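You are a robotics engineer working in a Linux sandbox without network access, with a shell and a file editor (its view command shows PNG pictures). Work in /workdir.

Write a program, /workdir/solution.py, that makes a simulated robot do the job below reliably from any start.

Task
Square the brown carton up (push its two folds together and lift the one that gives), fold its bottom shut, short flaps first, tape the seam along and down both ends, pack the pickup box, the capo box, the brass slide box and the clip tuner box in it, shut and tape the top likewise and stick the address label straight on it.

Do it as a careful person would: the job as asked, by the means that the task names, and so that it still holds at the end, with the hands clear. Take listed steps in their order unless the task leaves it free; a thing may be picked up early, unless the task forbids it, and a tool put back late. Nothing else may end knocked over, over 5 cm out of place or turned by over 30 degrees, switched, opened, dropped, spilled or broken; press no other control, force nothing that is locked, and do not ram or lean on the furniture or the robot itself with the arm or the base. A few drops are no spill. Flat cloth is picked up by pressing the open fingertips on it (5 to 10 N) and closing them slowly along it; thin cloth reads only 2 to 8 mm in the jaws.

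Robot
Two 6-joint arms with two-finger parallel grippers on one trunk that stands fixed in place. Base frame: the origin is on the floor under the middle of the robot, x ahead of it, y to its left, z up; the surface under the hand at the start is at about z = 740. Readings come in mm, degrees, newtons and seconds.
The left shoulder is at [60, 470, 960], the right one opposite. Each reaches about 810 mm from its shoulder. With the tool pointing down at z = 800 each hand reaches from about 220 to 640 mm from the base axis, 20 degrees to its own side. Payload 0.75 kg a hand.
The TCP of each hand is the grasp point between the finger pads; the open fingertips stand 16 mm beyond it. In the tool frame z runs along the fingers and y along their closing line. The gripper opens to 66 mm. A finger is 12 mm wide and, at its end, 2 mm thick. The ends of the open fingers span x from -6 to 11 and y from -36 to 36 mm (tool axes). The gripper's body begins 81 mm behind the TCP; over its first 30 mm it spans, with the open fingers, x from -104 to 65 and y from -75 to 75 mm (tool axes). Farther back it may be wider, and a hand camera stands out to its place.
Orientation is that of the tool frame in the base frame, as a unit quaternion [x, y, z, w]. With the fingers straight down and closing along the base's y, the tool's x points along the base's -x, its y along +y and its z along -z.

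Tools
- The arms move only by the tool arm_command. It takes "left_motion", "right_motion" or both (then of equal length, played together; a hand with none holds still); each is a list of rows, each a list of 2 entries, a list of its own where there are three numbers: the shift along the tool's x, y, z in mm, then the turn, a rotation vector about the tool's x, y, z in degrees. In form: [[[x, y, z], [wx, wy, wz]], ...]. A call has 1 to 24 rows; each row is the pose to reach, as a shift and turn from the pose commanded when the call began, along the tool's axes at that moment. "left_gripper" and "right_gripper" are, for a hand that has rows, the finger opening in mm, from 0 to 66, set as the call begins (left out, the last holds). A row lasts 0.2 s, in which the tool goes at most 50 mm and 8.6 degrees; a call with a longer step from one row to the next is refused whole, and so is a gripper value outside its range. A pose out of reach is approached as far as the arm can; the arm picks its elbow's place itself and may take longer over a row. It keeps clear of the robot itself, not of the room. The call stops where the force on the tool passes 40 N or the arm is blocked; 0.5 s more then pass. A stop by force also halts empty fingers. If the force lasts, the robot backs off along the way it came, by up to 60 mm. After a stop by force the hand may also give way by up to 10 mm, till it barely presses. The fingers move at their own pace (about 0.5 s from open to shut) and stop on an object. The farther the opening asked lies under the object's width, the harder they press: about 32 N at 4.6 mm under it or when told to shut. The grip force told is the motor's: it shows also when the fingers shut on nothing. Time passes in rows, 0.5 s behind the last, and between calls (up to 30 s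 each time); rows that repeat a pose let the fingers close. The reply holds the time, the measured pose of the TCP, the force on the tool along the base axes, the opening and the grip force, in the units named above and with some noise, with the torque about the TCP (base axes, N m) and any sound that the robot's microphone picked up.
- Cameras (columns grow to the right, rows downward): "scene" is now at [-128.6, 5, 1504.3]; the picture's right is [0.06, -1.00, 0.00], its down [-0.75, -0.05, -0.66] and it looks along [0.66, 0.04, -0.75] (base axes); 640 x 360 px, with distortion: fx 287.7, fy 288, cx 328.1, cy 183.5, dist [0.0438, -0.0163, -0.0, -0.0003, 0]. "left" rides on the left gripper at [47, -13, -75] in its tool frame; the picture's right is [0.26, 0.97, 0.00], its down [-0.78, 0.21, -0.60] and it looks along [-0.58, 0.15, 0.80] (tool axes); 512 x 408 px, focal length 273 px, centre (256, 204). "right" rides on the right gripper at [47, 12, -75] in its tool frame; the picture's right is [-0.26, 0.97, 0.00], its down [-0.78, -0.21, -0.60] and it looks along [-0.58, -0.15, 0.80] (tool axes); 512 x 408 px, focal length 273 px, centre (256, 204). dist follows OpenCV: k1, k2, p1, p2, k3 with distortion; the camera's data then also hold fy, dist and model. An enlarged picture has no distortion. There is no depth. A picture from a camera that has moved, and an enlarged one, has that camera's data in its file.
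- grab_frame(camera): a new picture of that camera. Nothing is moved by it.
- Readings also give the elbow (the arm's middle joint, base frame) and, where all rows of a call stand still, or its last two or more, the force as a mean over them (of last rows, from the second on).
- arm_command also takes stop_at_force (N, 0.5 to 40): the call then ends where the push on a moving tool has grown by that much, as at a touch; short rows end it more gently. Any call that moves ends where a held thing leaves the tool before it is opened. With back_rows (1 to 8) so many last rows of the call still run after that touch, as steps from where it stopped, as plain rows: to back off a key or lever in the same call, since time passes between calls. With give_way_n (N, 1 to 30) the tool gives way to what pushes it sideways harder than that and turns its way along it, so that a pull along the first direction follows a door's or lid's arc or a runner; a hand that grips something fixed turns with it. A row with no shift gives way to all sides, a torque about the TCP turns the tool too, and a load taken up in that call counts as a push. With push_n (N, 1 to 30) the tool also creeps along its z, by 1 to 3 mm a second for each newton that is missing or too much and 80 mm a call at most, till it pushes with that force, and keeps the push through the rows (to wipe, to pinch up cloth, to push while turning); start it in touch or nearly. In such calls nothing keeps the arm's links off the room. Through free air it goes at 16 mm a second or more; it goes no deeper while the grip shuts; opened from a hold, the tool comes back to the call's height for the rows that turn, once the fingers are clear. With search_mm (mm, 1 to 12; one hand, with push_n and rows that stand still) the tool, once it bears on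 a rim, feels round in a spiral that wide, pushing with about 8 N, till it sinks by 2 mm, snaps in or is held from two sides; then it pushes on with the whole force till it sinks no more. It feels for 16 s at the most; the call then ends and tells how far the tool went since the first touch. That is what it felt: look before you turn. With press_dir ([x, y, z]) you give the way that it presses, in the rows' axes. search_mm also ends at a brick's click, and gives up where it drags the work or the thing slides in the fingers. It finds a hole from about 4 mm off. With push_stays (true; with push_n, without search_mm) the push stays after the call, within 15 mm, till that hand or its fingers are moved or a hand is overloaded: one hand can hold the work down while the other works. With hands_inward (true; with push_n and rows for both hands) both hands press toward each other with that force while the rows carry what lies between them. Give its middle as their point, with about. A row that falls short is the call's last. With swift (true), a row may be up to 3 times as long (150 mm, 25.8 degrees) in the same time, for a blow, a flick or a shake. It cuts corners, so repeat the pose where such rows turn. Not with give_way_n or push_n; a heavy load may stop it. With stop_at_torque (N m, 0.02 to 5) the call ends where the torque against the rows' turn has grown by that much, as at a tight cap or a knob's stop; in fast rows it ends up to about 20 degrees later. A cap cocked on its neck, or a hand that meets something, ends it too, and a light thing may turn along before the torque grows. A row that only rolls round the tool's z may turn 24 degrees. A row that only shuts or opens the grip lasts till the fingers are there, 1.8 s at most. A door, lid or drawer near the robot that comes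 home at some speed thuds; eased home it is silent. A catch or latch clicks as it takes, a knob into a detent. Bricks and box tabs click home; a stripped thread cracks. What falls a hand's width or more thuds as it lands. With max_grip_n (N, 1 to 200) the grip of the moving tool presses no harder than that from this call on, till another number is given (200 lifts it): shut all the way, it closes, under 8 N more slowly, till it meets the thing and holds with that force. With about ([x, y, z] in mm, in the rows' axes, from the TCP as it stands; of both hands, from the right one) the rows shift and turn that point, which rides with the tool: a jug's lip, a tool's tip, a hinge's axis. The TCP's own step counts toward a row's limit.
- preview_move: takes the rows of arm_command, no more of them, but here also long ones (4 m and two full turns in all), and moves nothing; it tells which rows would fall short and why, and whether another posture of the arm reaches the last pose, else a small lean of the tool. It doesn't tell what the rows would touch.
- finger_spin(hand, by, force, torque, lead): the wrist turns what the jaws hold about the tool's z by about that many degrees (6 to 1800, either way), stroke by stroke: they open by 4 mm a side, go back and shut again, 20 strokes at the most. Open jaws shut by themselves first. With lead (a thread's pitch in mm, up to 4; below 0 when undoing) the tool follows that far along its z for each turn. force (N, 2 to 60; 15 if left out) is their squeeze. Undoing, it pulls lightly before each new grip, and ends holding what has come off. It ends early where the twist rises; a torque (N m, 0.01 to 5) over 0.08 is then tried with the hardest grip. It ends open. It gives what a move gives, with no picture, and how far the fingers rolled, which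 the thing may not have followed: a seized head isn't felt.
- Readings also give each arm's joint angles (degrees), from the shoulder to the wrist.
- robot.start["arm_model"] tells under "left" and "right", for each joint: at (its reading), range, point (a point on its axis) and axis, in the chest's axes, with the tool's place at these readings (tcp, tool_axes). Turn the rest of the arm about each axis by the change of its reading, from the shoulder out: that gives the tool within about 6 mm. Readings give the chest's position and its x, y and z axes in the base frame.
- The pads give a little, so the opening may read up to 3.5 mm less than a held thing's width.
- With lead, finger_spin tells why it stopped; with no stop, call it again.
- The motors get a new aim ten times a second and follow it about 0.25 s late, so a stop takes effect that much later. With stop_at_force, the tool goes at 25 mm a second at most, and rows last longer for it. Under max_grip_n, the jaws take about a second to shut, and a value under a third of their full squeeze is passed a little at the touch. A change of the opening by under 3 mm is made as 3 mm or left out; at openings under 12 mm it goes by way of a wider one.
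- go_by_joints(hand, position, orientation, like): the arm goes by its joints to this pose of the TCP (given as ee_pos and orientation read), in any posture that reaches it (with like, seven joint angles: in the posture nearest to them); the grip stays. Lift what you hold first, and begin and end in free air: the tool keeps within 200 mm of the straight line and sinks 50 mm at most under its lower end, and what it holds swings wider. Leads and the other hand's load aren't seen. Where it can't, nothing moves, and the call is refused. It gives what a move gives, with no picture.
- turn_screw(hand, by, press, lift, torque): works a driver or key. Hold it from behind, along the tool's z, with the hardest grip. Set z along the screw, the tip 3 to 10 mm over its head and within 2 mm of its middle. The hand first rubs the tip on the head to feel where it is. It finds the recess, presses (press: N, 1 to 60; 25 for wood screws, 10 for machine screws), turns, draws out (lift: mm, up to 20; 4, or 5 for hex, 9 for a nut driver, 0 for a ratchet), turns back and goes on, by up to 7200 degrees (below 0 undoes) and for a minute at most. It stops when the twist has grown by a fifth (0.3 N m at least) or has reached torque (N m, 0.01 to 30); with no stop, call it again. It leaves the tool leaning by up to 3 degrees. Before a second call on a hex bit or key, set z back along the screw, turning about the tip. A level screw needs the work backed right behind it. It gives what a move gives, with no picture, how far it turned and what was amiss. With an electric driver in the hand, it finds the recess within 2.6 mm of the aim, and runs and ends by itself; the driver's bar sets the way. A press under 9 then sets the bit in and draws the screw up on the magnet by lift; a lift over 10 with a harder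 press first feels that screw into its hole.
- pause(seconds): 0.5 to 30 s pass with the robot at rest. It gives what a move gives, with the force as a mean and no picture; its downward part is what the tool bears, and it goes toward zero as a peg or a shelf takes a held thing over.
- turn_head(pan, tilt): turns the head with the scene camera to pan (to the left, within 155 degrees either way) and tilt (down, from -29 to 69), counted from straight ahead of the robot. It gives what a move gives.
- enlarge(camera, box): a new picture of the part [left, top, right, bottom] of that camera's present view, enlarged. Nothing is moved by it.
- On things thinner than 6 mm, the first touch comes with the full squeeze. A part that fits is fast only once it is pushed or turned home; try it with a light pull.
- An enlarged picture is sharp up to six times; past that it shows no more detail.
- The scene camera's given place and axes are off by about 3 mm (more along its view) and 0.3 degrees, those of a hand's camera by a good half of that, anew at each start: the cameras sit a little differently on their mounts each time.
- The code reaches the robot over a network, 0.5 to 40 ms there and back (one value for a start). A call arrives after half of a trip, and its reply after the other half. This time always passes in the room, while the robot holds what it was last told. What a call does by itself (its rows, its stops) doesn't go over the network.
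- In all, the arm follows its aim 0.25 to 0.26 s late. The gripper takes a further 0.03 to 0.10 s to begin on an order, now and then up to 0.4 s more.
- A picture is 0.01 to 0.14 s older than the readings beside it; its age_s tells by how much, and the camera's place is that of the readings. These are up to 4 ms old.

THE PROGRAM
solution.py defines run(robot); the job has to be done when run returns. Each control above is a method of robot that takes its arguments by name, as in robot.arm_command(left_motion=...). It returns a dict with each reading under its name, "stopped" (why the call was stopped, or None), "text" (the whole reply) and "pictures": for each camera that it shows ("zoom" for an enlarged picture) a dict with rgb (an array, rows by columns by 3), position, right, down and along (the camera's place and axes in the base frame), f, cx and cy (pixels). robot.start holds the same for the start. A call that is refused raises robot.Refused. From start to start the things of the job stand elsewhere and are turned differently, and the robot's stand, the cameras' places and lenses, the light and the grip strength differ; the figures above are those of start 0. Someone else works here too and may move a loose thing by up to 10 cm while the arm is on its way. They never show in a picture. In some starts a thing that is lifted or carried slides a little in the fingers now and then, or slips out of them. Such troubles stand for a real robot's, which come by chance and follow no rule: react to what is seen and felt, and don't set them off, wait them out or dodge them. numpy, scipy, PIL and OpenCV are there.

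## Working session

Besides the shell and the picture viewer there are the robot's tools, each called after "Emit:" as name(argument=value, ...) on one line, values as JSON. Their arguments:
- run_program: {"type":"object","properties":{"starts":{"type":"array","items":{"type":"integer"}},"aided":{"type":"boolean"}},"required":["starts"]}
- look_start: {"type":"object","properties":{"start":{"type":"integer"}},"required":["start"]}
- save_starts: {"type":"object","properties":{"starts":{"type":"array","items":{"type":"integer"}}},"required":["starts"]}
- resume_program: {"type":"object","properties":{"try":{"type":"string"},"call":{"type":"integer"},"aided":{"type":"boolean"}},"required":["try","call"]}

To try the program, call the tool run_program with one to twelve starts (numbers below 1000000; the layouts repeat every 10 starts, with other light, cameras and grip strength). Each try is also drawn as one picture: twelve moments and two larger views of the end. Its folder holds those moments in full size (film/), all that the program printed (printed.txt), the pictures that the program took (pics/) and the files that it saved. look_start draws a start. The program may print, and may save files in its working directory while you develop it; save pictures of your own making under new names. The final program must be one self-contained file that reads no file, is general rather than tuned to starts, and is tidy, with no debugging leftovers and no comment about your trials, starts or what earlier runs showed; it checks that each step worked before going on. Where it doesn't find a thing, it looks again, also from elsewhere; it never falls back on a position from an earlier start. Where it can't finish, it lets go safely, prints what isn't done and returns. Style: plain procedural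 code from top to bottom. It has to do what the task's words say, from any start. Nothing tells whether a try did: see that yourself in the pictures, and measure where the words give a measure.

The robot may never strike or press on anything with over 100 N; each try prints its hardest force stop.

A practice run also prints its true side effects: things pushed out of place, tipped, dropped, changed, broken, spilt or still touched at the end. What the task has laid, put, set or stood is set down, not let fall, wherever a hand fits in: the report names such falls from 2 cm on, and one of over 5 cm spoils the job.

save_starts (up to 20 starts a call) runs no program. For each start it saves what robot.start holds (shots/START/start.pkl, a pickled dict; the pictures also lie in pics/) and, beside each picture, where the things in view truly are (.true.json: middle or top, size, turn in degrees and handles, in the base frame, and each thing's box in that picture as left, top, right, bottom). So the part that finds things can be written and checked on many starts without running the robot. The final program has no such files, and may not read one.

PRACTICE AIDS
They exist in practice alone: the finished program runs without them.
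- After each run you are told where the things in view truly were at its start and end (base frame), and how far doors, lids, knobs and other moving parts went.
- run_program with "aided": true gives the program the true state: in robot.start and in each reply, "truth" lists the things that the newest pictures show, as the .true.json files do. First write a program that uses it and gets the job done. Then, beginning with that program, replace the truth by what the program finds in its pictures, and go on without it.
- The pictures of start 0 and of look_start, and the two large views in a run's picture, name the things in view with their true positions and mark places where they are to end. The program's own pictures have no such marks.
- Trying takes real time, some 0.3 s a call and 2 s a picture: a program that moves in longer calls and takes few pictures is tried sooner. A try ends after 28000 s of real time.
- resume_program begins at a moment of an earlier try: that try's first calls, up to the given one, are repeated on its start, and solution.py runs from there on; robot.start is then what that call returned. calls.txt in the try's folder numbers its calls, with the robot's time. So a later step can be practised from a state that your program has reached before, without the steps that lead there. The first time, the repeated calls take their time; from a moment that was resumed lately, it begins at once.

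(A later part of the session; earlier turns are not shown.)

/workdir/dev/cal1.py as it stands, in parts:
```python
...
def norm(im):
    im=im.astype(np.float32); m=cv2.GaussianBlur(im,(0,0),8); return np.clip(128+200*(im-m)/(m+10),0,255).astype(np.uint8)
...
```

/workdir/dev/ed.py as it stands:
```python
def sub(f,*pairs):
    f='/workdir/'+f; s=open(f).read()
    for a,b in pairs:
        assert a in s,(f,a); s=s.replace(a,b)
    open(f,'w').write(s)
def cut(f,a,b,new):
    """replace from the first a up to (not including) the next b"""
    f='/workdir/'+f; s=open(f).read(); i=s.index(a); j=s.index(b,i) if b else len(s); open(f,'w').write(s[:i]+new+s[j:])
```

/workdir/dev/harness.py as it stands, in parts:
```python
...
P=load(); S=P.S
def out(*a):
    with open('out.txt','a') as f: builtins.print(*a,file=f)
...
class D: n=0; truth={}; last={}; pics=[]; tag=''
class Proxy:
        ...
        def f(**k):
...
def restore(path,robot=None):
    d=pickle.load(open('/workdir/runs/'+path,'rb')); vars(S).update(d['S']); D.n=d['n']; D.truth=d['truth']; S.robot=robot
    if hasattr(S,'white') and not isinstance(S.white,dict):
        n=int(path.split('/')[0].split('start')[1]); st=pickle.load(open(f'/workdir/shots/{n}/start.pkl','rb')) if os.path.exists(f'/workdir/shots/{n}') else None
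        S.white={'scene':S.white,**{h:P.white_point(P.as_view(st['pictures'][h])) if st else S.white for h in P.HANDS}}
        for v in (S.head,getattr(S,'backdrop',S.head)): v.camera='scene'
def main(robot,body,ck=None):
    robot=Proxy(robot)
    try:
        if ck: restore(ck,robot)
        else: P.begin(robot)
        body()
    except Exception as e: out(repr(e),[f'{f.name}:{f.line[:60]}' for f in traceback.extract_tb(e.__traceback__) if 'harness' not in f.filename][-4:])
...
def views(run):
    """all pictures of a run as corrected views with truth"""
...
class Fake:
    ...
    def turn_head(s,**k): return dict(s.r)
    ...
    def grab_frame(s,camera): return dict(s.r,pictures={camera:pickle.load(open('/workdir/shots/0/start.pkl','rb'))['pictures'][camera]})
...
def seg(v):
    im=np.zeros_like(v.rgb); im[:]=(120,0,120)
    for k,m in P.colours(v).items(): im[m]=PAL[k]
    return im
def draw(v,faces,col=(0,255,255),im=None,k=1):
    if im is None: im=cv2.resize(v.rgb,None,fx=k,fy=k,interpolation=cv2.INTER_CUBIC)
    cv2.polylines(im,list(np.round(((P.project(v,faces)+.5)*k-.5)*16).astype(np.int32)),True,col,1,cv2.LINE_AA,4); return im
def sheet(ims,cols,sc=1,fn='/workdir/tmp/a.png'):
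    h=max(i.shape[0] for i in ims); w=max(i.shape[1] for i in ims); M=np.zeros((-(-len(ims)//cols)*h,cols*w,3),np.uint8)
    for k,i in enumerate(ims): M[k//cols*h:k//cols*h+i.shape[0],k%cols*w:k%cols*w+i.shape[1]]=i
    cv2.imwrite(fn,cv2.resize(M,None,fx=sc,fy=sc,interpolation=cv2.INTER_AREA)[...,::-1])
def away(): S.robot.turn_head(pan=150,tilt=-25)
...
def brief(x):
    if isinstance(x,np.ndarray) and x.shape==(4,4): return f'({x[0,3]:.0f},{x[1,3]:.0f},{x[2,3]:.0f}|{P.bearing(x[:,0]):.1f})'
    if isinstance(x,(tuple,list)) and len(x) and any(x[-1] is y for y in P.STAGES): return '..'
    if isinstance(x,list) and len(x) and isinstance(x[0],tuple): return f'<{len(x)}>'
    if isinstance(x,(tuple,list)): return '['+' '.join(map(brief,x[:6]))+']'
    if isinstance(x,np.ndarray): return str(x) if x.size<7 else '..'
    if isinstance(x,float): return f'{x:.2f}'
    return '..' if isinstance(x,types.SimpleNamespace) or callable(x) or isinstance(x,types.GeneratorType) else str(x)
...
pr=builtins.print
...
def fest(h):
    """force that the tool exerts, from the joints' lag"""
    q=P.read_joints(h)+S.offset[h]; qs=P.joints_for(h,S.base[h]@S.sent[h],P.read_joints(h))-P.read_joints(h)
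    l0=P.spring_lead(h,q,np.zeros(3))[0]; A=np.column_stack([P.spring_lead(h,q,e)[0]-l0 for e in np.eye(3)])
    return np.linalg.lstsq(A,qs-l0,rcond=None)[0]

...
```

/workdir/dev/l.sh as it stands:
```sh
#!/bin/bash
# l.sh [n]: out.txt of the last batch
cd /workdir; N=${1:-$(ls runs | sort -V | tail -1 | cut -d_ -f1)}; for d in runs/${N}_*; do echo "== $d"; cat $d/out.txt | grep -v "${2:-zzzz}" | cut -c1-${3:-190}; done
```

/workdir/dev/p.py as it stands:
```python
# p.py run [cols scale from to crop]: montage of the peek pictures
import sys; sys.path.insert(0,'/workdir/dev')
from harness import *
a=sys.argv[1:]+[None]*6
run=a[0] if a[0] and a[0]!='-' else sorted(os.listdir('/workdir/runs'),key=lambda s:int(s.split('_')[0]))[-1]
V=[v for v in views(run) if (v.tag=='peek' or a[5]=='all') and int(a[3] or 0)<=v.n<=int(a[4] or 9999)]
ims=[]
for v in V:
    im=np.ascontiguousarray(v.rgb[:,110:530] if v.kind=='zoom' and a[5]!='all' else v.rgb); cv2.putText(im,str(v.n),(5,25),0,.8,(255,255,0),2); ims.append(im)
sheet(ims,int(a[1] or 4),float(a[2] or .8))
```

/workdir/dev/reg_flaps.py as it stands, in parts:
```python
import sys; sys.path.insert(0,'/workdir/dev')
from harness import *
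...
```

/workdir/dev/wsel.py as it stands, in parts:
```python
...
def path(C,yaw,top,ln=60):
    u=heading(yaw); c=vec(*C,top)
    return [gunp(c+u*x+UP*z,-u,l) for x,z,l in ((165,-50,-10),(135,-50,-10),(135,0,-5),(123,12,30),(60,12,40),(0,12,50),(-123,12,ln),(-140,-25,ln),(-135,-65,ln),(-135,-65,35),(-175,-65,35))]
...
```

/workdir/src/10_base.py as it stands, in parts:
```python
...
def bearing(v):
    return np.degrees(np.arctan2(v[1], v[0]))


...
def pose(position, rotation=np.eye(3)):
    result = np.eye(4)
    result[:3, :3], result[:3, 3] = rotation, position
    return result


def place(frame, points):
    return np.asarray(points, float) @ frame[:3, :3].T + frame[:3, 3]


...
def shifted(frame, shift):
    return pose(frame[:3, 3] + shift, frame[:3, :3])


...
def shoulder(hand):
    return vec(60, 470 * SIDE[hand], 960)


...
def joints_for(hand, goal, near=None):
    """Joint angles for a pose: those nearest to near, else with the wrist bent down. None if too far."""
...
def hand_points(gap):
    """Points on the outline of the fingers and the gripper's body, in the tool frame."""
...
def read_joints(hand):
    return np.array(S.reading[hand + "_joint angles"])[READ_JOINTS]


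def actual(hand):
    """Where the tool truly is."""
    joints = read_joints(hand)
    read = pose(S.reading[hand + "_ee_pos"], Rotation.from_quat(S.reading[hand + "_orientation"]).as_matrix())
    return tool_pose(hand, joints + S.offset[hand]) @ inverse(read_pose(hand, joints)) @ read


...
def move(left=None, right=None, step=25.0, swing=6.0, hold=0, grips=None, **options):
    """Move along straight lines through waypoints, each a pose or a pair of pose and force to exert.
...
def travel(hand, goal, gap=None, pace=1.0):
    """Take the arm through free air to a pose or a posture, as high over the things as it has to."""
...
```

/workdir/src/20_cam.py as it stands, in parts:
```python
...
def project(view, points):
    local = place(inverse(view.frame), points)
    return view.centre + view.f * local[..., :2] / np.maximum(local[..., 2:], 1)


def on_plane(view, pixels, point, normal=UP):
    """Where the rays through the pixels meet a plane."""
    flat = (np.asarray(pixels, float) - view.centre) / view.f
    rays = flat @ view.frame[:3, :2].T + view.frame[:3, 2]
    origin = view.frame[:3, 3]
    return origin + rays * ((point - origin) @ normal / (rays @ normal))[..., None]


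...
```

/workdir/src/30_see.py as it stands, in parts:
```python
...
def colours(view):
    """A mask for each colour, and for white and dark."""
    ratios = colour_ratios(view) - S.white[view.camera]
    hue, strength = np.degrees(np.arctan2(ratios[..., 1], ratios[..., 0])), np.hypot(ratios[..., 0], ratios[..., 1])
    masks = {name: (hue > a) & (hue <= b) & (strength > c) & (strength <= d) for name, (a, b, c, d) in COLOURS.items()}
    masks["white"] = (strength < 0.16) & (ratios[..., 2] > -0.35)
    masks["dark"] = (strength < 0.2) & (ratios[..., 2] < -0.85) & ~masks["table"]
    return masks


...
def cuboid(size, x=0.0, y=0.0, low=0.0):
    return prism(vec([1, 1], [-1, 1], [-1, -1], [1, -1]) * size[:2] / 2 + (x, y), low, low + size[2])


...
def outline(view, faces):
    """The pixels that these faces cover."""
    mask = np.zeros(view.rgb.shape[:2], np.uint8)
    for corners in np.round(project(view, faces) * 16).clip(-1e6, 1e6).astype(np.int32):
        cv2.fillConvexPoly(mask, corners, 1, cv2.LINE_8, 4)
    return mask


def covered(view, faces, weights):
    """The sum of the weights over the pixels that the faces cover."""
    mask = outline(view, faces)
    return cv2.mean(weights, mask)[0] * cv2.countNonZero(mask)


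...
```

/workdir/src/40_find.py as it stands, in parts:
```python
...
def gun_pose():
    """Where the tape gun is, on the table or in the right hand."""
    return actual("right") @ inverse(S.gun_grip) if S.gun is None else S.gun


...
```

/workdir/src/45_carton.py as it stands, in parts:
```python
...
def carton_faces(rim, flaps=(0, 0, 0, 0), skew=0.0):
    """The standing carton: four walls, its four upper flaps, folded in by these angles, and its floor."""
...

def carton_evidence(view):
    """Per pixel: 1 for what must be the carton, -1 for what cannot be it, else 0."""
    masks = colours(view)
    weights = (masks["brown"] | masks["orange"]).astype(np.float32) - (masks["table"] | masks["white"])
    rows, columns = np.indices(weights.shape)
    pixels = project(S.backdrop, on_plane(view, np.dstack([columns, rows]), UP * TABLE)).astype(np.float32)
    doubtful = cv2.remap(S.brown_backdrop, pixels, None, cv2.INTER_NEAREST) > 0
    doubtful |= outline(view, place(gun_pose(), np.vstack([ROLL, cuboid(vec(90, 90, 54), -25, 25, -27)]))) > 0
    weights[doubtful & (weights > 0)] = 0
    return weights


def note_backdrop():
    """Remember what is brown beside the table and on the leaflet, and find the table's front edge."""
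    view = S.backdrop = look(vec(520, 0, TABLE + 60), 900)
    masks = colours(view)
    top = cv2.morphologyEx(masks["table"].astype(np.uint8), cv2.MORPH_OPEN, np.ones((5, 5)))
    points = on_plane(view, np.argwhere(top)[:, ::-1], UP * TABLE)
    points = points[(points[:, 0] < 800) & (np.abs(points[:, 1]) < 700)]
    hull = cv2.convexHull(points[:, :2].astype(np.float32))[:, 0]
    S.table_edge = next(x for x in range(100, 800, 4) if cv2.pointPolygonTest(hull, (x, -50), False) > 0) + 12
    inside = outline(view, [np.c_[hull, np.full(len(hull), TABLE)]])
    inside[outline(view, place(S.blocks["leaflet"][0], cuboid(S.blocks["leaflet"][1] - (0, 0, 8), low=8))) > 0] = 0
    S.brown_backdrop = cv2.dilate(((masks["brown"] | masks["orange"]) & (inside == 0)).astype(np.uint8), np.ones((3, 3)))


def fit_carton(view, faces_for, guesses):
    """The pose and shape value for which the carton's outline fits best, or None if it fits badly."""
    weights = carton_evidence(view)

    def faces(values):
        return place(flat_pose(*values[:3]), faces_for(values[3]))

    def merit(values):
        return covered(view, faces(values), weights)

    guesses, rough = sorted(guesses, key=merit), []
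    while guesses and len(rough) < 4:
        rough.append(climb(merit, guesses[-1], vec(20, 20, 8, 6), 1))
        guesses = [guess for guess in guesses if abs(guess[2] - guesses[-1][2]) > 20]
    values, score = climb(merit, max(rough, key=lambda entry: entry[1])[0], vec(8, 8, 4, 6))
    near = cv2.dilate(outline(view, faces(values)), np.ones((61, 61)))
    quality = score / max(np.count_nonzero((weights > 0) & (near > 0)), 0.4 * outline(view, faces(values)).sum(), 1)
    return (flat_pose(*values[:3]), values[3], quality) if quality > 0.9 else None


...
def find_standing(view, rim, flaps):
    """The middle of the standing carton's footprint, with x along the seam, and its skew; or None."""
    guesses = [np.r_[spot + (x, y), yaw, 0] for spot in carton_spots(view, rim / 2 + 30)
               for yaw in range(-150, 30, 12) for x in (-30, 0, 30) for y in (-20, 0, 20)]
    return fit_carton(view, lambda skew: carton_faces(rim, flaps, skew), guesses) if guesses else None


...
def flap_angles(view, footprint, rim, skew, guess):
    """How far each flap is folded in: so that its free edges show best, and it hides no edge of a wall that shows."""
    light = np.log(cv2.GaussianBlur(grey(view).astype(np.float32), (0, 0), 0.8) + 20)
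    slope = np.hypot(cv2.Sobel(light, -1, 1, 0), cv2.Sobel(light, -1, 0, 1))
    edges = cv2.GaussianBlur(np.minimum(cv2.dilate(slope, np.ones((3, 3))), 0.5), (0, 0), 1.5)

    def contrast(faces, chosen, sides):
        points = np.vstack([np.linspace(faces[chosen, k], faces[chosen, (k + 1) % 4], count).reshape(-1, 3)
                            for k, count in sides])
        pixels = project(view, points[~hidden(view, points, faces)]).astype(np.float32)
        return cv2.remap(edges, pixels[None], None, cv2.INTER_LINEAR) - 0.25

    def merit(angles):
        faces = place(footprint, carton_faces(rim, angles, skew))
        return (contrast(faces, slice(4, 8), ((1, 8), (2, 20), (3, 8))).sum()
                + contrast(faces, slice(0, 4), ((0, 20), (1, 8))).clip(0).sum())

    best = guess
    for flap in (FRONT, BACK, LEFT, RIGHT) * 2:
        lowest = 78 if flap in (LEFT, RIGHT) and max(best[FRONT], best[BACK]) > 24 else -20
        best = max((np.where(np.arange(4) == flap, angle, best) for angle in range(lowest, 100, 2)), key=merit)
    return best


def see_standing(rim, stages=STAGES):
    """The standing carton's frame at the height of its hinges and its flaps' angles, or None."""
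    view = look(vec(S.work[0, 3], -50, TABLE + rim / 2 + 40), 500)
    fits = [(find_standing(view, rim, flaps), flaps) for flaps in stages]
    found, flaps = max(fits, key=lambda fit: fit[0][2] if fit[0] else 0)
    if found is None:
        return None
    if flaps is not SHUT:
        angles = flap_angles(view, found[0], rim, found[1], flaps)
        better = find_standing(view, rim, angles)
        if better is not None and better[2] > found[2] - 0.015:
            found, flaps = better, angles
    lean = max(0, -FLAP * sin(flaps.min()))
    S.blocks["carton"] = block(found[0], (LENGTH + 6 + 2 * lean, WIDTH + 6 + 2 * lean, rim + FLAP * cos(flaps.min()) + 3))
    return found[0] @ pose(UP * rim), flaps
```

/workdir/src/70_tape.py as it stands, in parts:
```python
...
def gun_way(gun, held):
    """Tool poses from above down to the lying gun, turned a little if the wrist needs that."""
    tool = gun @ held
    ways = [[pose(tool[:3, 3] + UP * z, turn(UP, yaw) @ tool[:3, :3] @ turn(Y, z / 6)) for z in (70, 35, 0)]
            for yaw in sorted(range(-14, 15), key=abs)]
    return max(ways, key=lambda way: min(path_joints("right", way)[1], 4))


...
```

View /workdir/tmp/a.png

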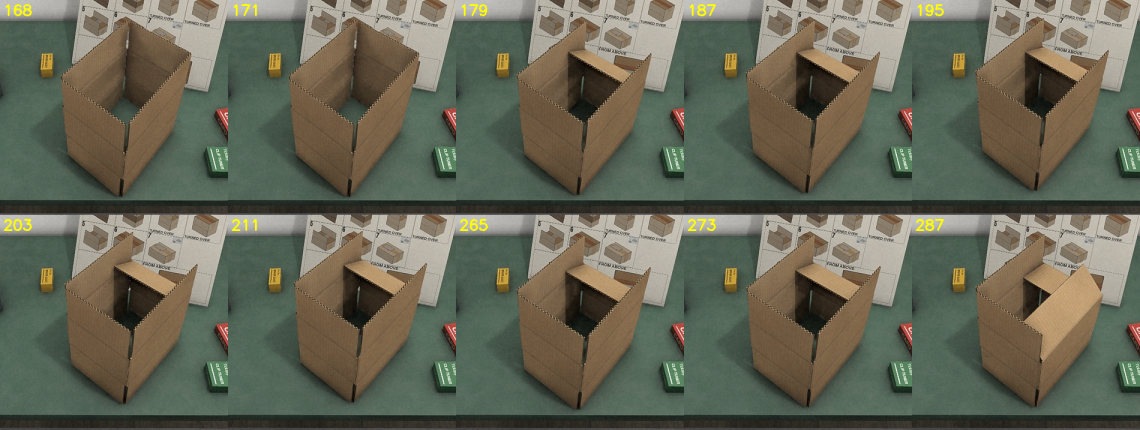

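```bash
cd /workdir; cat dev/reg_flaps.py; python3 - <<'EOF'
import sys; sys.path.insert(0,'/workdir/dev')
from harness import *
from prog import *
restore('100_start102/ck_179_fold_short_flap.pkl')
V=views('100_start102'); ims=[]
for v in V:
    if v.n in(179,187,273):
        fits=[(find_standing(v,187,f),f) for f in STAGES]
        pr(v.n,[(brief(f[0]),round(f[1],1),round(f[2],3)) if f else None for f,_ in fits])
        found,fl=max(fits,key=lambda f:f[0][2] if f[0] else 0)
        a=flap_angles(v,found[0],187,found[1],fl); pr(a, find_standing(v,187,a))
        ims.append(draw(v,place(found[0],carton_faces(187,a,found[1])),k=2)[:,300:1000])
        if v.n==179: ims.append(cv2.resize((carton_evidence(v)*120+128).astype(np.uint8)[...,None].repeat(3,2),None,fx=2,fy=2)[:,300:1000])
sheet(ims,4,.5)
EOF
```

```text
import sys; sys.path.insert(0,'/workdir/dev')
from harness import *
from prog import *
import re
seen=set()
for run in sys.argv[1:]:
  for d in sorted(glob.glob(f'/workdir/runs/{run}*')):
    r=os.path.basename(d); cks=sorted(glob.glob(d+'/ck_*_see_standing.pkl'),key=lambda f:int(f.split('ck_')[1].split('_')[0]))
    if not cks: continue
    V={v.n:v for v in views(r)}
    for c in cks:
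        n=int(c.split('ck_')[1].split('_')[0]); v=V.get(n+1)
        if v is None or not v.truth: continue
        t=v.truth; cz=t.get('brown carton',{}).get('centre',[0,0,0])[2]; rim=187 if cz>830 else 100; e='bottom' if rim==187 else 'top'
        tr={k:t.get(f'{k} {e} flap',{}).get('now') for k in('right','back','left','front')}
        key=(rim,tuple(None if x is None else round(x/4) for x in tr.values()),r[-3:])
        if key in seen: continue
        seen.add(key); restore(c.split('runs/')[1]); P.look=lambda p,h:v
        s=see_standing(rim); pr(r,n,rim,s and s[1],[x if x is None else round(x) for x in tr.values()])
179 [('(408,-74,740|-40.1)', np.float64(3.9), np.float64(0.958)), ('(409,-74,740|-39.9)', np.float64(3.3), np.float64(0.974)), ('(408,-74,740|-40.0)', np.float64(3.6), np.float64(0.971)), None, None]
[4. 0. 0. 2.] (array([[  0.8,   0.6,   0. , 407.8],
       [ -0.6,   0.8,   0. , -73.9],
       [  0. ,   0. ,   1. , 740. ],
       [  0. ,   0. ,   0. ,   1. ]]), np.float64(3.994234857661942), np.float64(0.961285718533496))
187 [('(412,-75,740|-39.9)', np.float64(3.4), np.float64(0.958)), ('(414,-76,740|-39.6)', np.float64(3.5), np.float64(0.977)), ('(414,-76,740|-40.0)', np.float64(3.6), np.float64(0.972)), None, None]
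[4. 0. 0. 0.] (array([[  0.8,   0.6,   0. , 413.1],
       [ -0.6,   0.8,   0. , -76. ],
       [  0. ,   0. ,   1. , 740. ],
       [  0. ,   0. ,   0. ,   1. ]]), np.float64(3.877900631741772), np.float64(0.9623856523832451))
273 [('(414,-77,740|-39.3)', np.float64(3.9), np.float64(0.953)), ('(415,-77,740|-39.0)', np.float64(3.0), np.float64(0.975)), ('(415,-77,740|-39.4)', np.float64(3.5), np.float64(0.969)), None, None]
[4. 0. 0. 0.] (array([[  0.8,   0.6,   0. , 414.2],
       [ -0.6,   0.8,   0. , -76.6],
       [  0. ,   0. ,   1. , 740. ],
       [  0. ,   0. ,   0. ,   1. ]]), np.float64(4.1472715490741106), np.float64(0.9583763434331167))
```

View /workdir/tmp/a.png

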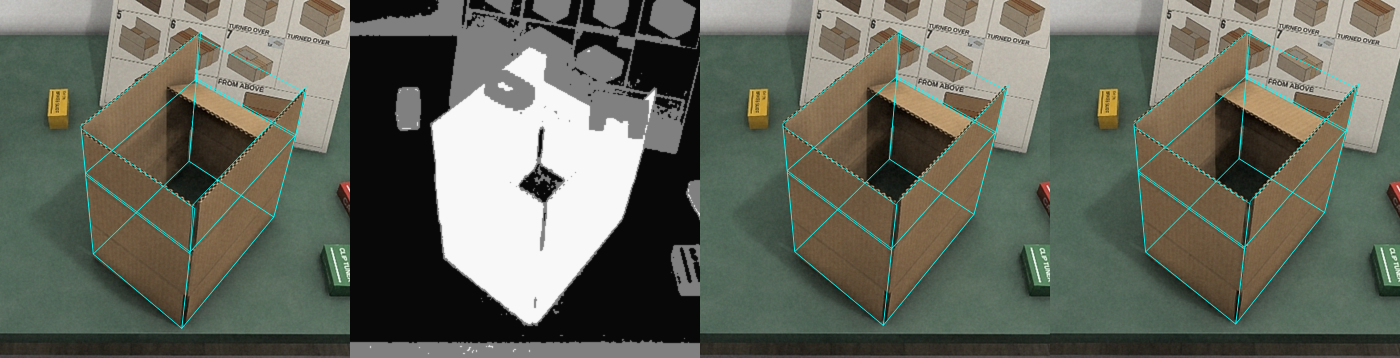

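```bash
cd /workdir; python3 - <<'EOF'
import sys; sys.path.insert(0,'/workdir/dev')
from ed import *
sub('src/30_see.py',('(ratios[..., 2] > -0.35)','(ratios[..., 2] > -0.6)'))
sub('src/45_carton.py',
('''    """How far each flap is folded in: so that its free edges show best, and it hides no edge of a wall that shows."""
''','''    """How far each flap is folded in: so that its free edges show best, and it hides nothing that shows."""
    foreign = np.minimum(carton_evidence(view), 0)
'''),
('''                + contrast(faces, slice(0, 4), ((0, 20), (1, 8))).clip(0).sum())
''','''                + contrast(faces, slice(0, 4), ((0, 20), (1, 8))).clip(0).sum() + covered(view, faces[4:8], foreign) / 250)
'''),
('''        angles = flap_angles(view, found[0], rim, found[1], flaps)
        better = find_standing(view, rim, angles)
        if better is not None and better[2] > found[2] - 0.015:
            found, flaps = better, angles
''','''        flaps = flap_angles(view, found[0], rim, found[1], flaps)
        found = find_standing(view, rim, flaps) or found
'''))
EOF
cat > dev/reg_flaps.py <<'EOF'
import sys; sys.path.insert(0,'/workdir/dev')
from harness import *
from prog import *
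for run in sys.argv[1:]:
  for d in sorted(glob.glob(f'/workdir/runs/{run}*')):
    r=os.path.basename(d); cks=sorted([f for k in('fold_short_flap','fold_long_flap','hold_shut','shift_carton') for f in glob.glob(d+f'/ck_*_{k}.pkl')],key=lambda f:int(f.split('ck_')[1].split('_')[0]))
    if not cks: continue
    V={v.n:v for v in views(r)}; res=[]
    for c in cks:
        n=int(c.split('ck_')[1].split('_')[0]); v=V.get(n)
        if v is None or not v.truth: continue
        t=v.truth; cz=t.get('brown carton',{}).get('centre',[0,0,0])[2]; rim=187 if cz>830 else 103; e='bottom' if rim==187 else 'top'
        tr=[t.get(f'{k} {e} flap',{}).get('now') for k in('right','back','left','front')]
        restore(c.split('runs/')[1]); P.look=lambda p,h:v
        s=see_standing(rim)
        res.append(f'{n}:'+('None' if not s else ','.join(f'{a:.0f}'+(f'({b:.0f})' if b is not None and abs(a-b)>6 else '') for a,b in zip(s[1],tr))))
    pr(r[-3:],*res)
EOF
(python3 dev/reg_flaps.py 100_start10[0-4] & python3 dev/reg_flaps.py 100_start10[5-9]; wait)
```

```text
105 243:0,0,2,2 251:64,0,2,0 259:64,0,60,0 273:86,0,88,44 283:86,44,86,40
106 194:0,0,0,2 202:62,0,2,0 210:62,0,68,0 224:88,0,88,42 234:86,44,84,38 414:0,0,0,2 425:0,2,2,0 433:54,2,2,0 441:54,2,58,0 456:88,94,84,44 466:88,44,86,42
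107 213:0,0,0,2 221:64,0,0,0 229:62,0,64,0 243:88,0,88,44 253:86,44,84,40 486:0,0,0,2 497:0,0,0,2 505:56,0,0,0 513:56,0,58,0 528:88,94,84,44 538:88,44,86,42
108 212:0,0,0,2 220:64,0,0,0 228:62,0,68,0 242:88,0,88,44 252:86,44,84,40 273:86,54,88,54 294:86,54,86,54
100 154:0,0,2,2 162:64,0,2,0 170:62,0,60,0 184:88,0,88,44 194:86,44,84,40 383:2,0,0,2 394:0,0,2,2 402:54,0,2,2 410:54,0,58,0 425:88,94,82,44 435:86,44,84,42
102 171:0,0,0,2 179:64,0,0,0 187:68,0,0,0 195:70,0,2,0 203:72,0,2,0 211:74,0,0,0 222:70,0,0,0 230:72,0,2,0 238:74,0,2,0 246:74,0,0,0 254:74,0,0,0 265:72,0,2,0 273:74,0,2,0 287:90,0,90,46 301:90,90,90,90(40)
103 316:0,0,2,2 324:62,0,2,0 332:62,0,62,0 346:86,0,86,44 356:86,44,84,40 536:0,0,0,2 547:0,0,2,2 555:54,0,2,0 563:54,0,58,0 578:88,94,84,44 588:86,44,86,44
```

```bash
cd /workdir; python3 - <<'EOF'
import sys; sys.path.insert(0,'/workdir/dev')
from harness import *
V=views('100_start105'); ims=[]
for v in V:
    if 388<=v.n<=436:
        im=np.ascontiguousarray(v.rgb); cv2.putText(im,str(v.n),(5,25),0,.8,(255,255,0),2); t=v.truth.get('capo box')
        pr(v.n,v.kind,t and (t['centre'],t['yaw'],t['tilt']))
        if v.n<415: ims.append(im)
sheet(ims,4,.5)
EOF
sed -n 390,413p runs/100_start105/calls.txt | tr '\n' ';'
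```

```text
388 zoom ([620.0, -216.0, 753.0], 88.0, 0)
389 zoom ([620.0, -216.0, 753.0], 88.0, 0)
390 zoom ([620.0, -216.0, 753.0], 88.0, 0)
393 right ([620.0, -216.0, 753.0], 88.0, 0)
395 right ([620.0, -216.0, 753.0], 88.0, 0)
410 zoom ([400.0, -478.0, 753.0], -1.0, 0)
411 zoom ([400.0, -478.0, 753.0], -1.0, 0)
412 zoom ([400.0, -478.0, 753.0], -1.0, 0)
413 zoom ([400.0, -478.0, 753.0], -1.0, 0)
416 right ([400.0, -478.0, 753.0], -1.0, 0)
418 right ([400.0, -478.0, 753.0], -1.0, 0)
432 zoom ([401.0, -476.0, 753.0], 0.0, 0)
433 zoom ([401.0, -476.0, 753.0], 0.0, 0)
434 zoom ([401.0, -476.0, 753.0], 0.0, 0)
435 zoom ([401.0, -476.0, 753.0], 0.0, 0)
390 849.8 s enlarge;391 854.4 s arm_command;392 855.1 s arm_command;393 855.2 s grab_frame;394 856.1 s arm_command;395 856.1 s grab_frame;396 857.7 s arm_command;397 859.2 s arm_command;398 860.8 s arm_command;399 866.2 s arm_command;400 867.5 s arm_command;401 868.8 s arm_command;402 869.5 s arm_command;403 870.3 s arm_command;404 871.0 s arm_command;405 872.0 s arm_command;406 873.6 s arm_command;407 875.1 s arm_command;408 876.2 s arm_command;409 879.4 s arm_command;410 879.4 s enlarge;411 879.4 s enlarge;412 879.7 s enlarge;413 880.3 s enlarge;
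```

View /workdir/tmp/a.png

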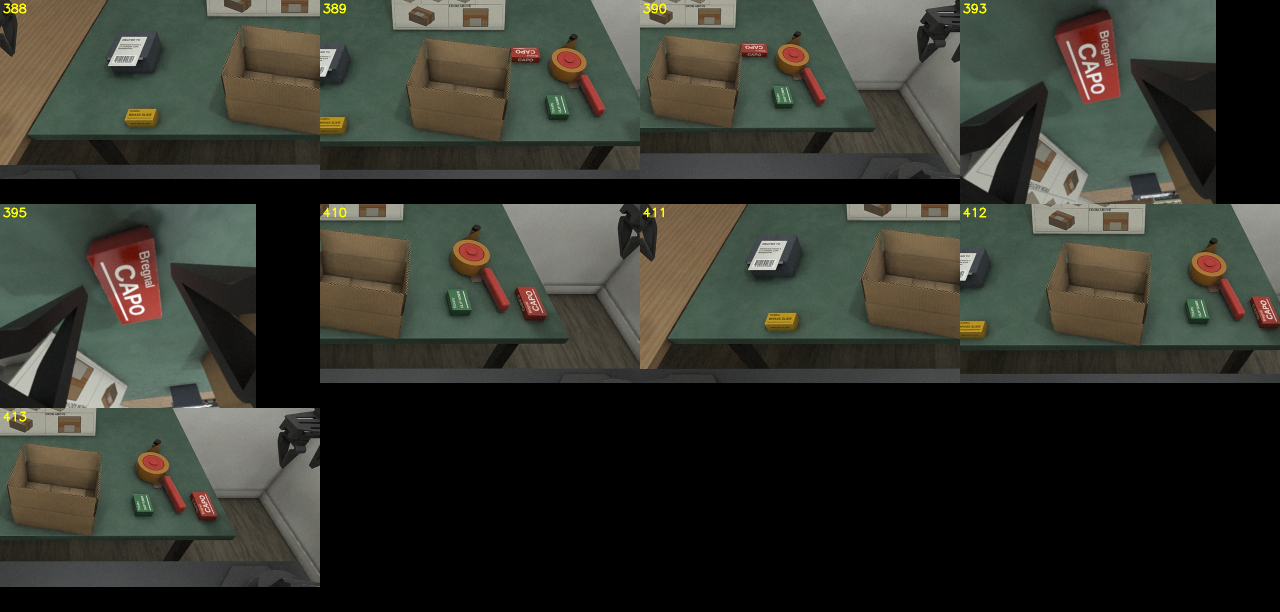

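```bash
cd /workdir; python3 - <<'EOF'
import sys; sys.path.insert(0,'/workdir/dev')
from harness import *
from prog import *
for run,name,a,b in(('100_start104','clip tuner box',120,156),('100_start107','capo box',358,415),('100_start107','clip tuner box',438,483),('100_start103','brass slide box',118,250)):
    last=None; s=[]
    for v in views(run):
        t=v.truth.get(name)
        if a<=v.n<=b and t and (t['centre'],t['yaw'])!=last: last=(t['centre'],t['yaw']); s.append(f"{v.n}{v.kind[0]}:{t['centre']},{t['yaw']},{t['tilt']}")
    pr(run,name,*s)
restore('100_start106/ck_456_fold_long_flap.pkl')
v=[v for v in views('100_start106') if v.n==456][0]
P.look=lambda p,h:v
top,a=see_standing(103)
v3=[v for v in views('100_start103') if v.n in(163,193,197,210,251)]
sheet([draw(v,place(top@pose(-UP*103),carton_faces(103,a))),seg(v)]+[x.rgb for x in v3],3,.6)
EOF
```

```text
100_start104 clip tuner box 121z:[343.0, -226.0, 755.0],158.0,0 155z:[338.0, -279.0, 755.0],0.0,0
100_start107 capo box 359z:[281.0, -314.0, 753.0],0.0,0 387z:[281.0, -318.0, 753.0],0.0,0 413z:[391.0, -48.0, 760.0],-100.0,0
100_start107 clip tuner box 438z:[279.0, -495.0, 755.0],1.0,0 460z:[338.0, -272.0, 755.0],0.0,0
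100_start103 brass slide box 118z:[353.0, 358.0, 757.0],-42.0,0 141z:[307.0, 325.0, 757.0],180.0,0 179z:[291.0, 280.0, 757.0],128.0,0 204z:[293.0, 278.0, 757.0],128.0,0 238z:[285.0, 300.0, 757.0],91.0,0
```

View /workdir/tmp/a.png

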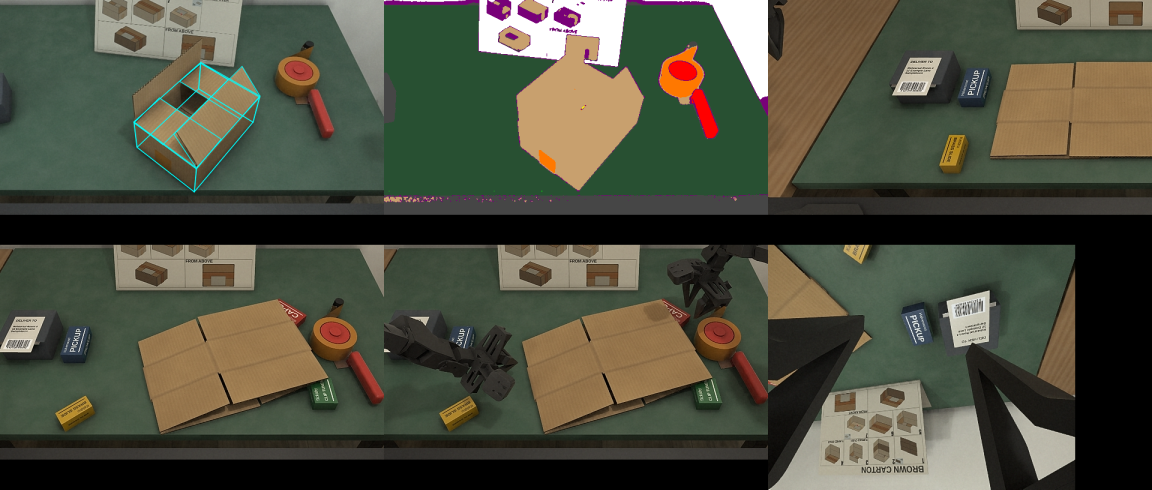

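```bash
cd /workdir; python3 - <<'EOF'
import sys; sys.path.insert(0,'/workdir/dev')
from ed import *
cut('src/45_carton.py','def carton_evidence','def note_backdrop','''def carton_evidence(view):
    """Per pixel: 1 for what must be the carton, -1 for what cannot be it, else 0."""
    masks = colours(view)
    rows, columns = np.indices(view.rgb.shape[:2])
    pixels = project(S.backdrop, on_plane(view, np.dstack([columns, rows]), UP * TABLE)).astype(np.float32)
    doubtful, paper = (cv2.remap(mask, pixels, None, cv2.INTER_NEAREST) > 0 for mask in S.backdrop_masks)
    doubtful |= outline(view, place(gun_pose(), np.vstack([ROLL, cuboid(vec(90, 90, 54), -25, 25, -27)]))) > 0
    card = (masks["brown"] | masks["orange"]) & ~doubtful
    return card.astype(np.float32) - (masks["table"] | masks["white"] & paper)


''')
sub('src/45_carton.py',
('''    """Remember what is brown beside the table and on the leaflet, and find the table's front edge."""''','''    """Remember what is brown or white beside the table and on the leaflet, and find the table's front edge."""'''),
('''    S.brown_backdrop = cv2.dilate(((masks["brown"] | masks["orange"]) & (inside == 0)).astype(np.uint8), np.ones((3, 3)))
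''','''    S.backdrop_masks = [cv2.dilate((mask & (inside == 0)).astype(np.uint8), np.ones((3, 3)))
                        for mask in (masks["brown"] | masks["orange"], masks["white"])]
'''),
('    foreign = np.minimum(carton_evidence(view), 0)\n','    weights = carton_evidence(view)\n'),
('covered(view, faces[4:8], foreign) / 250','covered(view, faces, weights) / 250'))
sub('dev/harness.py',("    if hasattr(S,'white') and not isinstance","""    if 'backdrop' in d['S'] and 'backdrop_masks' not in d['S']:
        lk=P.look; P.look=lambda p,h:S.backdrop; P.note_backdrop(); P.look=lk
    if hasattr(S,'white') and not isinstance"""))
EOF
(python3 dev/reg_flaps.py 100_start10[0-4] & python3 dev/reg_flaps.py 100_start10[5-9]; wait) | sed 's/ [0-9]*:[024],[024],[024],[024]//g'
python3 - <<'EOF'
import sys; sys.path.insert(0,'/workdir/dev')
from harness import *
from prog import *
for n in range(100,110):
    restore(glob.glob(f'runs/100_start{n}/ck_*_end.pkl')[0][5:])
    way=gun_way(S.gun,GUN_GRIP); s=''
    for T in (way[0],way[2]):
        q=joints_for('right',T); pts=place(T,hand_points(66))-shoulder('right'); w=place(T,-WRIST*UP)-shoulder('right')
        s+=f' | wrist {w} hand r {np.hypot(*pts[:,:2].T).min():.0f} q {q.round()}'
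    pr(n,brief(S.gun@GUN_GRIP),round(bearing(S.gun[:,0])),s)
EOF
```

```text
105 251:64,-2,2,0 259:64,-2,60,0 273:86,0,88,44 283:86,44,86,40
106 202:62,0,2,0 210:62,0,68,0 224:88,0,88,42 234:86,44,84,40 433:54,0,2,0 441:54,0,58,0 456:88,0,84,44 466:88,44,86,42
107 221:64,-2,0,0 229:62,0,64,0 243:88,0,88,44 253:86,44,84,40 505:56,0,2,0 513:56,0,58,0 528:88,0,84,44 538:88,44,86,42
108 220:64,0,0,0 228:62,0,68,0 242:88,0,88,44 252:86,44,84,40 273:88,54,86,54 294:86,54,86,54
100 162:64,-2,2,0 170:62,0,60,0 184:88,0,88,44 194:86,44,84,40 402:54,0,2,2 410:54,0,58,0 425:88,0,82,44 435:86,44,84,42
102 179:64,0,0,0 187:68,0,0,0 195:70,0,2,0 203:72,0,2,0 211:74,0,0,0 222:70,0,0,0 230:72,0,2,0 238:74,0,2,0 246:74,0,0,0 254:74,0,0,0 265:72,0,2,0 273:74,0,2,0 287:90,0,90,46 301:90,90,90,90(40)
103 324:62,0,2,0 332:62,0,62,0 346:86,0,86,44 356:84,44,84,40 555:54,0,2,0 563:54,0,58,0 578:88,0,84,44 588:86,44,86,44
100 (490,-462,770|5.0) 5  | wrist [270.1  -9.1  -1.7] hand r 247 q [ -2.  16. 138. 166.  28.   8.] | wrist [297.2  -6.3 -41.6] hand r 262 q [ -2.  27. 131. 166.  21.   8.]
101 (356,-401,770|-6.3) -6  | wrist [135.7  86.5  -1.7] hand r 129 q [  32.    6.  161. -134.   44.  -12.] | wrist [162.8  83.5 -41.6] hand r 142 q [  27.   20.  155. -144.   39.   -4.]
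102 (491,-509,770|-4.2) -4  | wrist [270.3 -35.8  -1.7] hand r 250 q [ -7.  16. 138. 170.  28.   6.] | wrist [297.5 -36.4 -41.6] hand r 265 q [ -7.  27. 132. 169.  21.   6.]
103 (435,-379,770|8.2) 8  | wrist [216.   67.7  -1.7] hand r 203 q [  17.   12.  147. -167.   33.   -5.] | wrist [243.   71.5 -41.6] hand r 218 q [  16.   24.  141. -168.   27.   -4.]
104 (472,-430,770|20.6) 21  | wrist [261.1 -16.8  -1.7] hand r 233 q [ -3.  16. 140. 142.  32.  18.] | wrist [286.6  -7.2 -41.6] hand r 247 q [ -1.  27. 134. 143.  25.  18.]
105 (491,-381,770|7.1) 7  | wrist [271.6  68.8  -1.7] hand r 257 q [  15.   17.  136. -167.   28.   -7.] | wrist [298.6  72.2 -41.6] hand r 273 q [  14.   27.  130. -167.   20.   -8.]
106 (497,-369,770|0.4) 0  | wrist [276.2 100.5  -1.7] hand r 266 q [  20.   18.  134. -146.   28.  -19.] | wrist [303.4 100.6 -41.6] hand r 281 q [  18.   28.  127. -144.   20.  -21.]
107 (399,-386,770|10.9) 11  | wrist [180.7  56.2  -1.7] hand r 167 q [  18.    9.  154. -169.   37.   -4.] | wrist [207.6  60.9 -41.6] hand r 182 q [  17.   22.  148. -171.   32.   -2.]
108 (333,-378,770|10.5) 11  | wrist [115.3  62.9  -1.7] hand r 105 q [  28.    4.  166. -160.   44.   -4.] | wrist [142.1  67.9 -41.6] hand r 120 q [  25.   21.  160. -166.   42.    1.]
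109 (498,-420,770|24.7) 25  | wrist [291.6 -17.2  -1.7] hand r 262 q [ -3.  18. 133. 133.  31.  26.] | wrist [316.3  -5.8 -41.6] hand r 276 q [ -0.  28. 128. 131.  22.  28.]
```

```bash
cd /workdir; cat > solution.py <<'EOF'
import sys; sys.path.insert(0,'/workdir/dev')
from harness import *
from prog import *
def shot():
    D.tag='peek'; S.robot.turn_head(pan=-62,tilt=50); S.robot.grab_frame(camera='scene'); D.tag=''
def body():
    shot()
    tool=S.gun@GUN_GRIP
    way=[shifted(tool,UP*z+X*x) for x,z in((60,70),(40,70),(20,70),(0,70),(0,50),(0,35),(0,20),(0,0))]
    travel('right',way[0],66)
    for w in way[1:]+[way[4]]+[shifted(way[4],-X*d) for d in (8,16,24,32,40)]:
        r=move(right=w,step=6,hold=1); T=actual('right')
        out(D.n,place(T,-WRIST*UP)-shoulder('right'),lag('right'),fest('right'),read_joints('right').round())
        if w is way[-1]: shot()
        if r or np.linalg.norm(lag('right'))>7: shot(); break
    away()
def run(robot): main(robot,body,'100_start108/ck_258_take_gun.pkl')
EOF
```

```text
(no output)
```

Emit:
resume_program(try="100_start108", call=258, aided=true)

```text
start 108: the program ran to its end; ended at 573 s after 12 calls; force stops 1, the hardest at 58 N; side effects: parcel back bottom is still touched; parcel front bottom is still touched; picture: runs/102_start108/film.png
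truly, at the start (base frame, mm): brown carton middle [340.0, 135.0, 742.0], turned -90.0 degrees; pickup box middle [365.0, 320.0, 758.0], turned -2.0 degrees; brown carton inside top [295.0, 135.0, 828.0], turned -90.0 degrees; capo box middle [365.0, -218.0, 753.0], turned 2.0 degrees; brass slide box middle [241.0, 356.0, 757.0], turned -155.0 degrees; clip tuner box middle [240.0, -225.0, 755.0], turned 4.0 degrees; address label middle [375.0, 440.0, 815.0], turned -90.0 degrees; label feeder middle [401.0, 440.0, 777.0], turned -90.0 degrees; brown carton back bottom flap middle [246.0, -35.0, 752.0], turned to 0.0 degrees (shut 90.0, open 0.0); brown carton back wall middle [340.0, -35.0, 752.0], turned to 178.0 degrees (shut 90.0, open 0.0); brown carton back top flap middle [434.0, -35.0, 752.0], turned to 0.0 degrees (shut 90.0, open 0.0); brown carton front bottom flap middle [246.0, 135.0, 742.0], turned to 0.0 degrees (shut 90.0, open 0.0); brown carton left wall middle [340.0, 170.0, 749.0], turned to 2.0 degrees (shut 90.0, open 0.0); brown carton left bottom flap middle [250.0, 170.0, 749.0], turned to 0.0 degrees (shut 90.0, open 0.0); brown carton left top flap middle [430.0, 170.0, 749.0], turned to 0.0 degrees (shut 90.0, open 0.0); brown carton front top flap middle [434.0, 135.0, 742.0], turned to 0.0 degrees (shut 90.0, open 0.0)
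truly, at the end (base frame, mm): brown carton middle [339.0, -132.0, 876.0], turned -41.0 degrees; pickup box middle [418.0, 320.0, 758.0], turned 0.0 degrees; brass slide box middle [257.0, 440.0, 757.0], turned -90.0 degrees; clip tuner box middle [257.0, -276.0, 755.0], turned -1.0 degrees; address label middle [375.0, 440.0, 815.0], turned -90.0 degrees; red tape gun middle [364.0, -356.0, 769.0], turned 10.0 degrees; brown carton left wall middle [304.0, 13.0, 876.0], turned to 89.6 degrees (shut 90.0, open 0.0); brown carton left top flap middle [304.0, 13.0, 787.0], turned to -0.0 degrees (shut 90.0, open 0.0); brown carton front top flap middle [340.0, -131.0, 783.0], turned to 2.2 degrees (shut 90.0, open 0.0); brown carton right top flap middle [489.0, -146.0, 787.0], turned to -0.0 degrees (shut 90.0, open 0.0); carton leaflet middle [709.0, 50.0, 873.0], turned -90.0 degrees
truly, parts that move: brown carton back bottom flap turns from 90 (shut) to 0 (open) degrees: 0 at the start, -2 to 90.3 on the way, 85.9 at the end; brown carton back wall turns from 90 (shut) to 0 (open) degrees: 178 at the start, 45 to 178 on the way, 90.4 at the end; brown carton back top flap turns from 90 (shut) to 0 (open) degrees: 0 at the start, -3.1 to 4.3 on the way, 0.1 at the end; brown carton front bottom flap turns from 90 (shut) to 0 (open) degrees: 0 at the start, 0 to 90.3 on the way, 85.8 at the end; brown carton left wall turns from 90 (shut) to 0 (open) degrees: 2 at the start, 2 to 135 on the way, 89.6 at the end; brown carton left bottom flap turns from 90 (shut) to 0 (open) degrees: 0 at the start, 0 to 120.2 on the way, 89.5 at the end; brown carton left top flap turns from 90 (shut) to 0 (open) degrees: 0 at the start, 0 to 0 on the way, -0 at the end; brown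 carton front top flap turns from 90 (shut) to 0 (open) degrees: 0 at the start, -1.9 to 3.9 on the way, 2.2 at the end
```

```bash
cd /workdir; dev/l.sh; python3 dev/p.py - 2 .9 0 9999 all
```

```text
== runs/102_start108
263 [182.4  67.6  28.5] [-0.3  0.9 -0.2] [-6.5 -1.4  8. ] [  18.    1.  153. -154.   18.  -11.]
264 [162.6  66.   28.6] [-0.1 -0.3  0.1] [-7.1 -1.3  7.5] [  20.   -2.  157. -152.   19.  -11.]
265 [142.4  67.7  28.9] [0.5 0.3 0.9] [-5.8 -0.8  6.1] [  23.   -5.  160. -146.   21.  -15.]
266 [142.1  67.3  10.5] [-0.9  2.1  1.9] [  8.    1.6 -10.3] [  23.    2.  161. -154.   27.   -6.]
  [267] STOP stopped in row 3 (right hand): at 58 N (hand on the robot's body)
267 [141.3  69.1   9.9] [-0.  -0.1 -0.2] [ 0.  0. -0.] [  24.    2.  161. -156.   27.   -6.]
```

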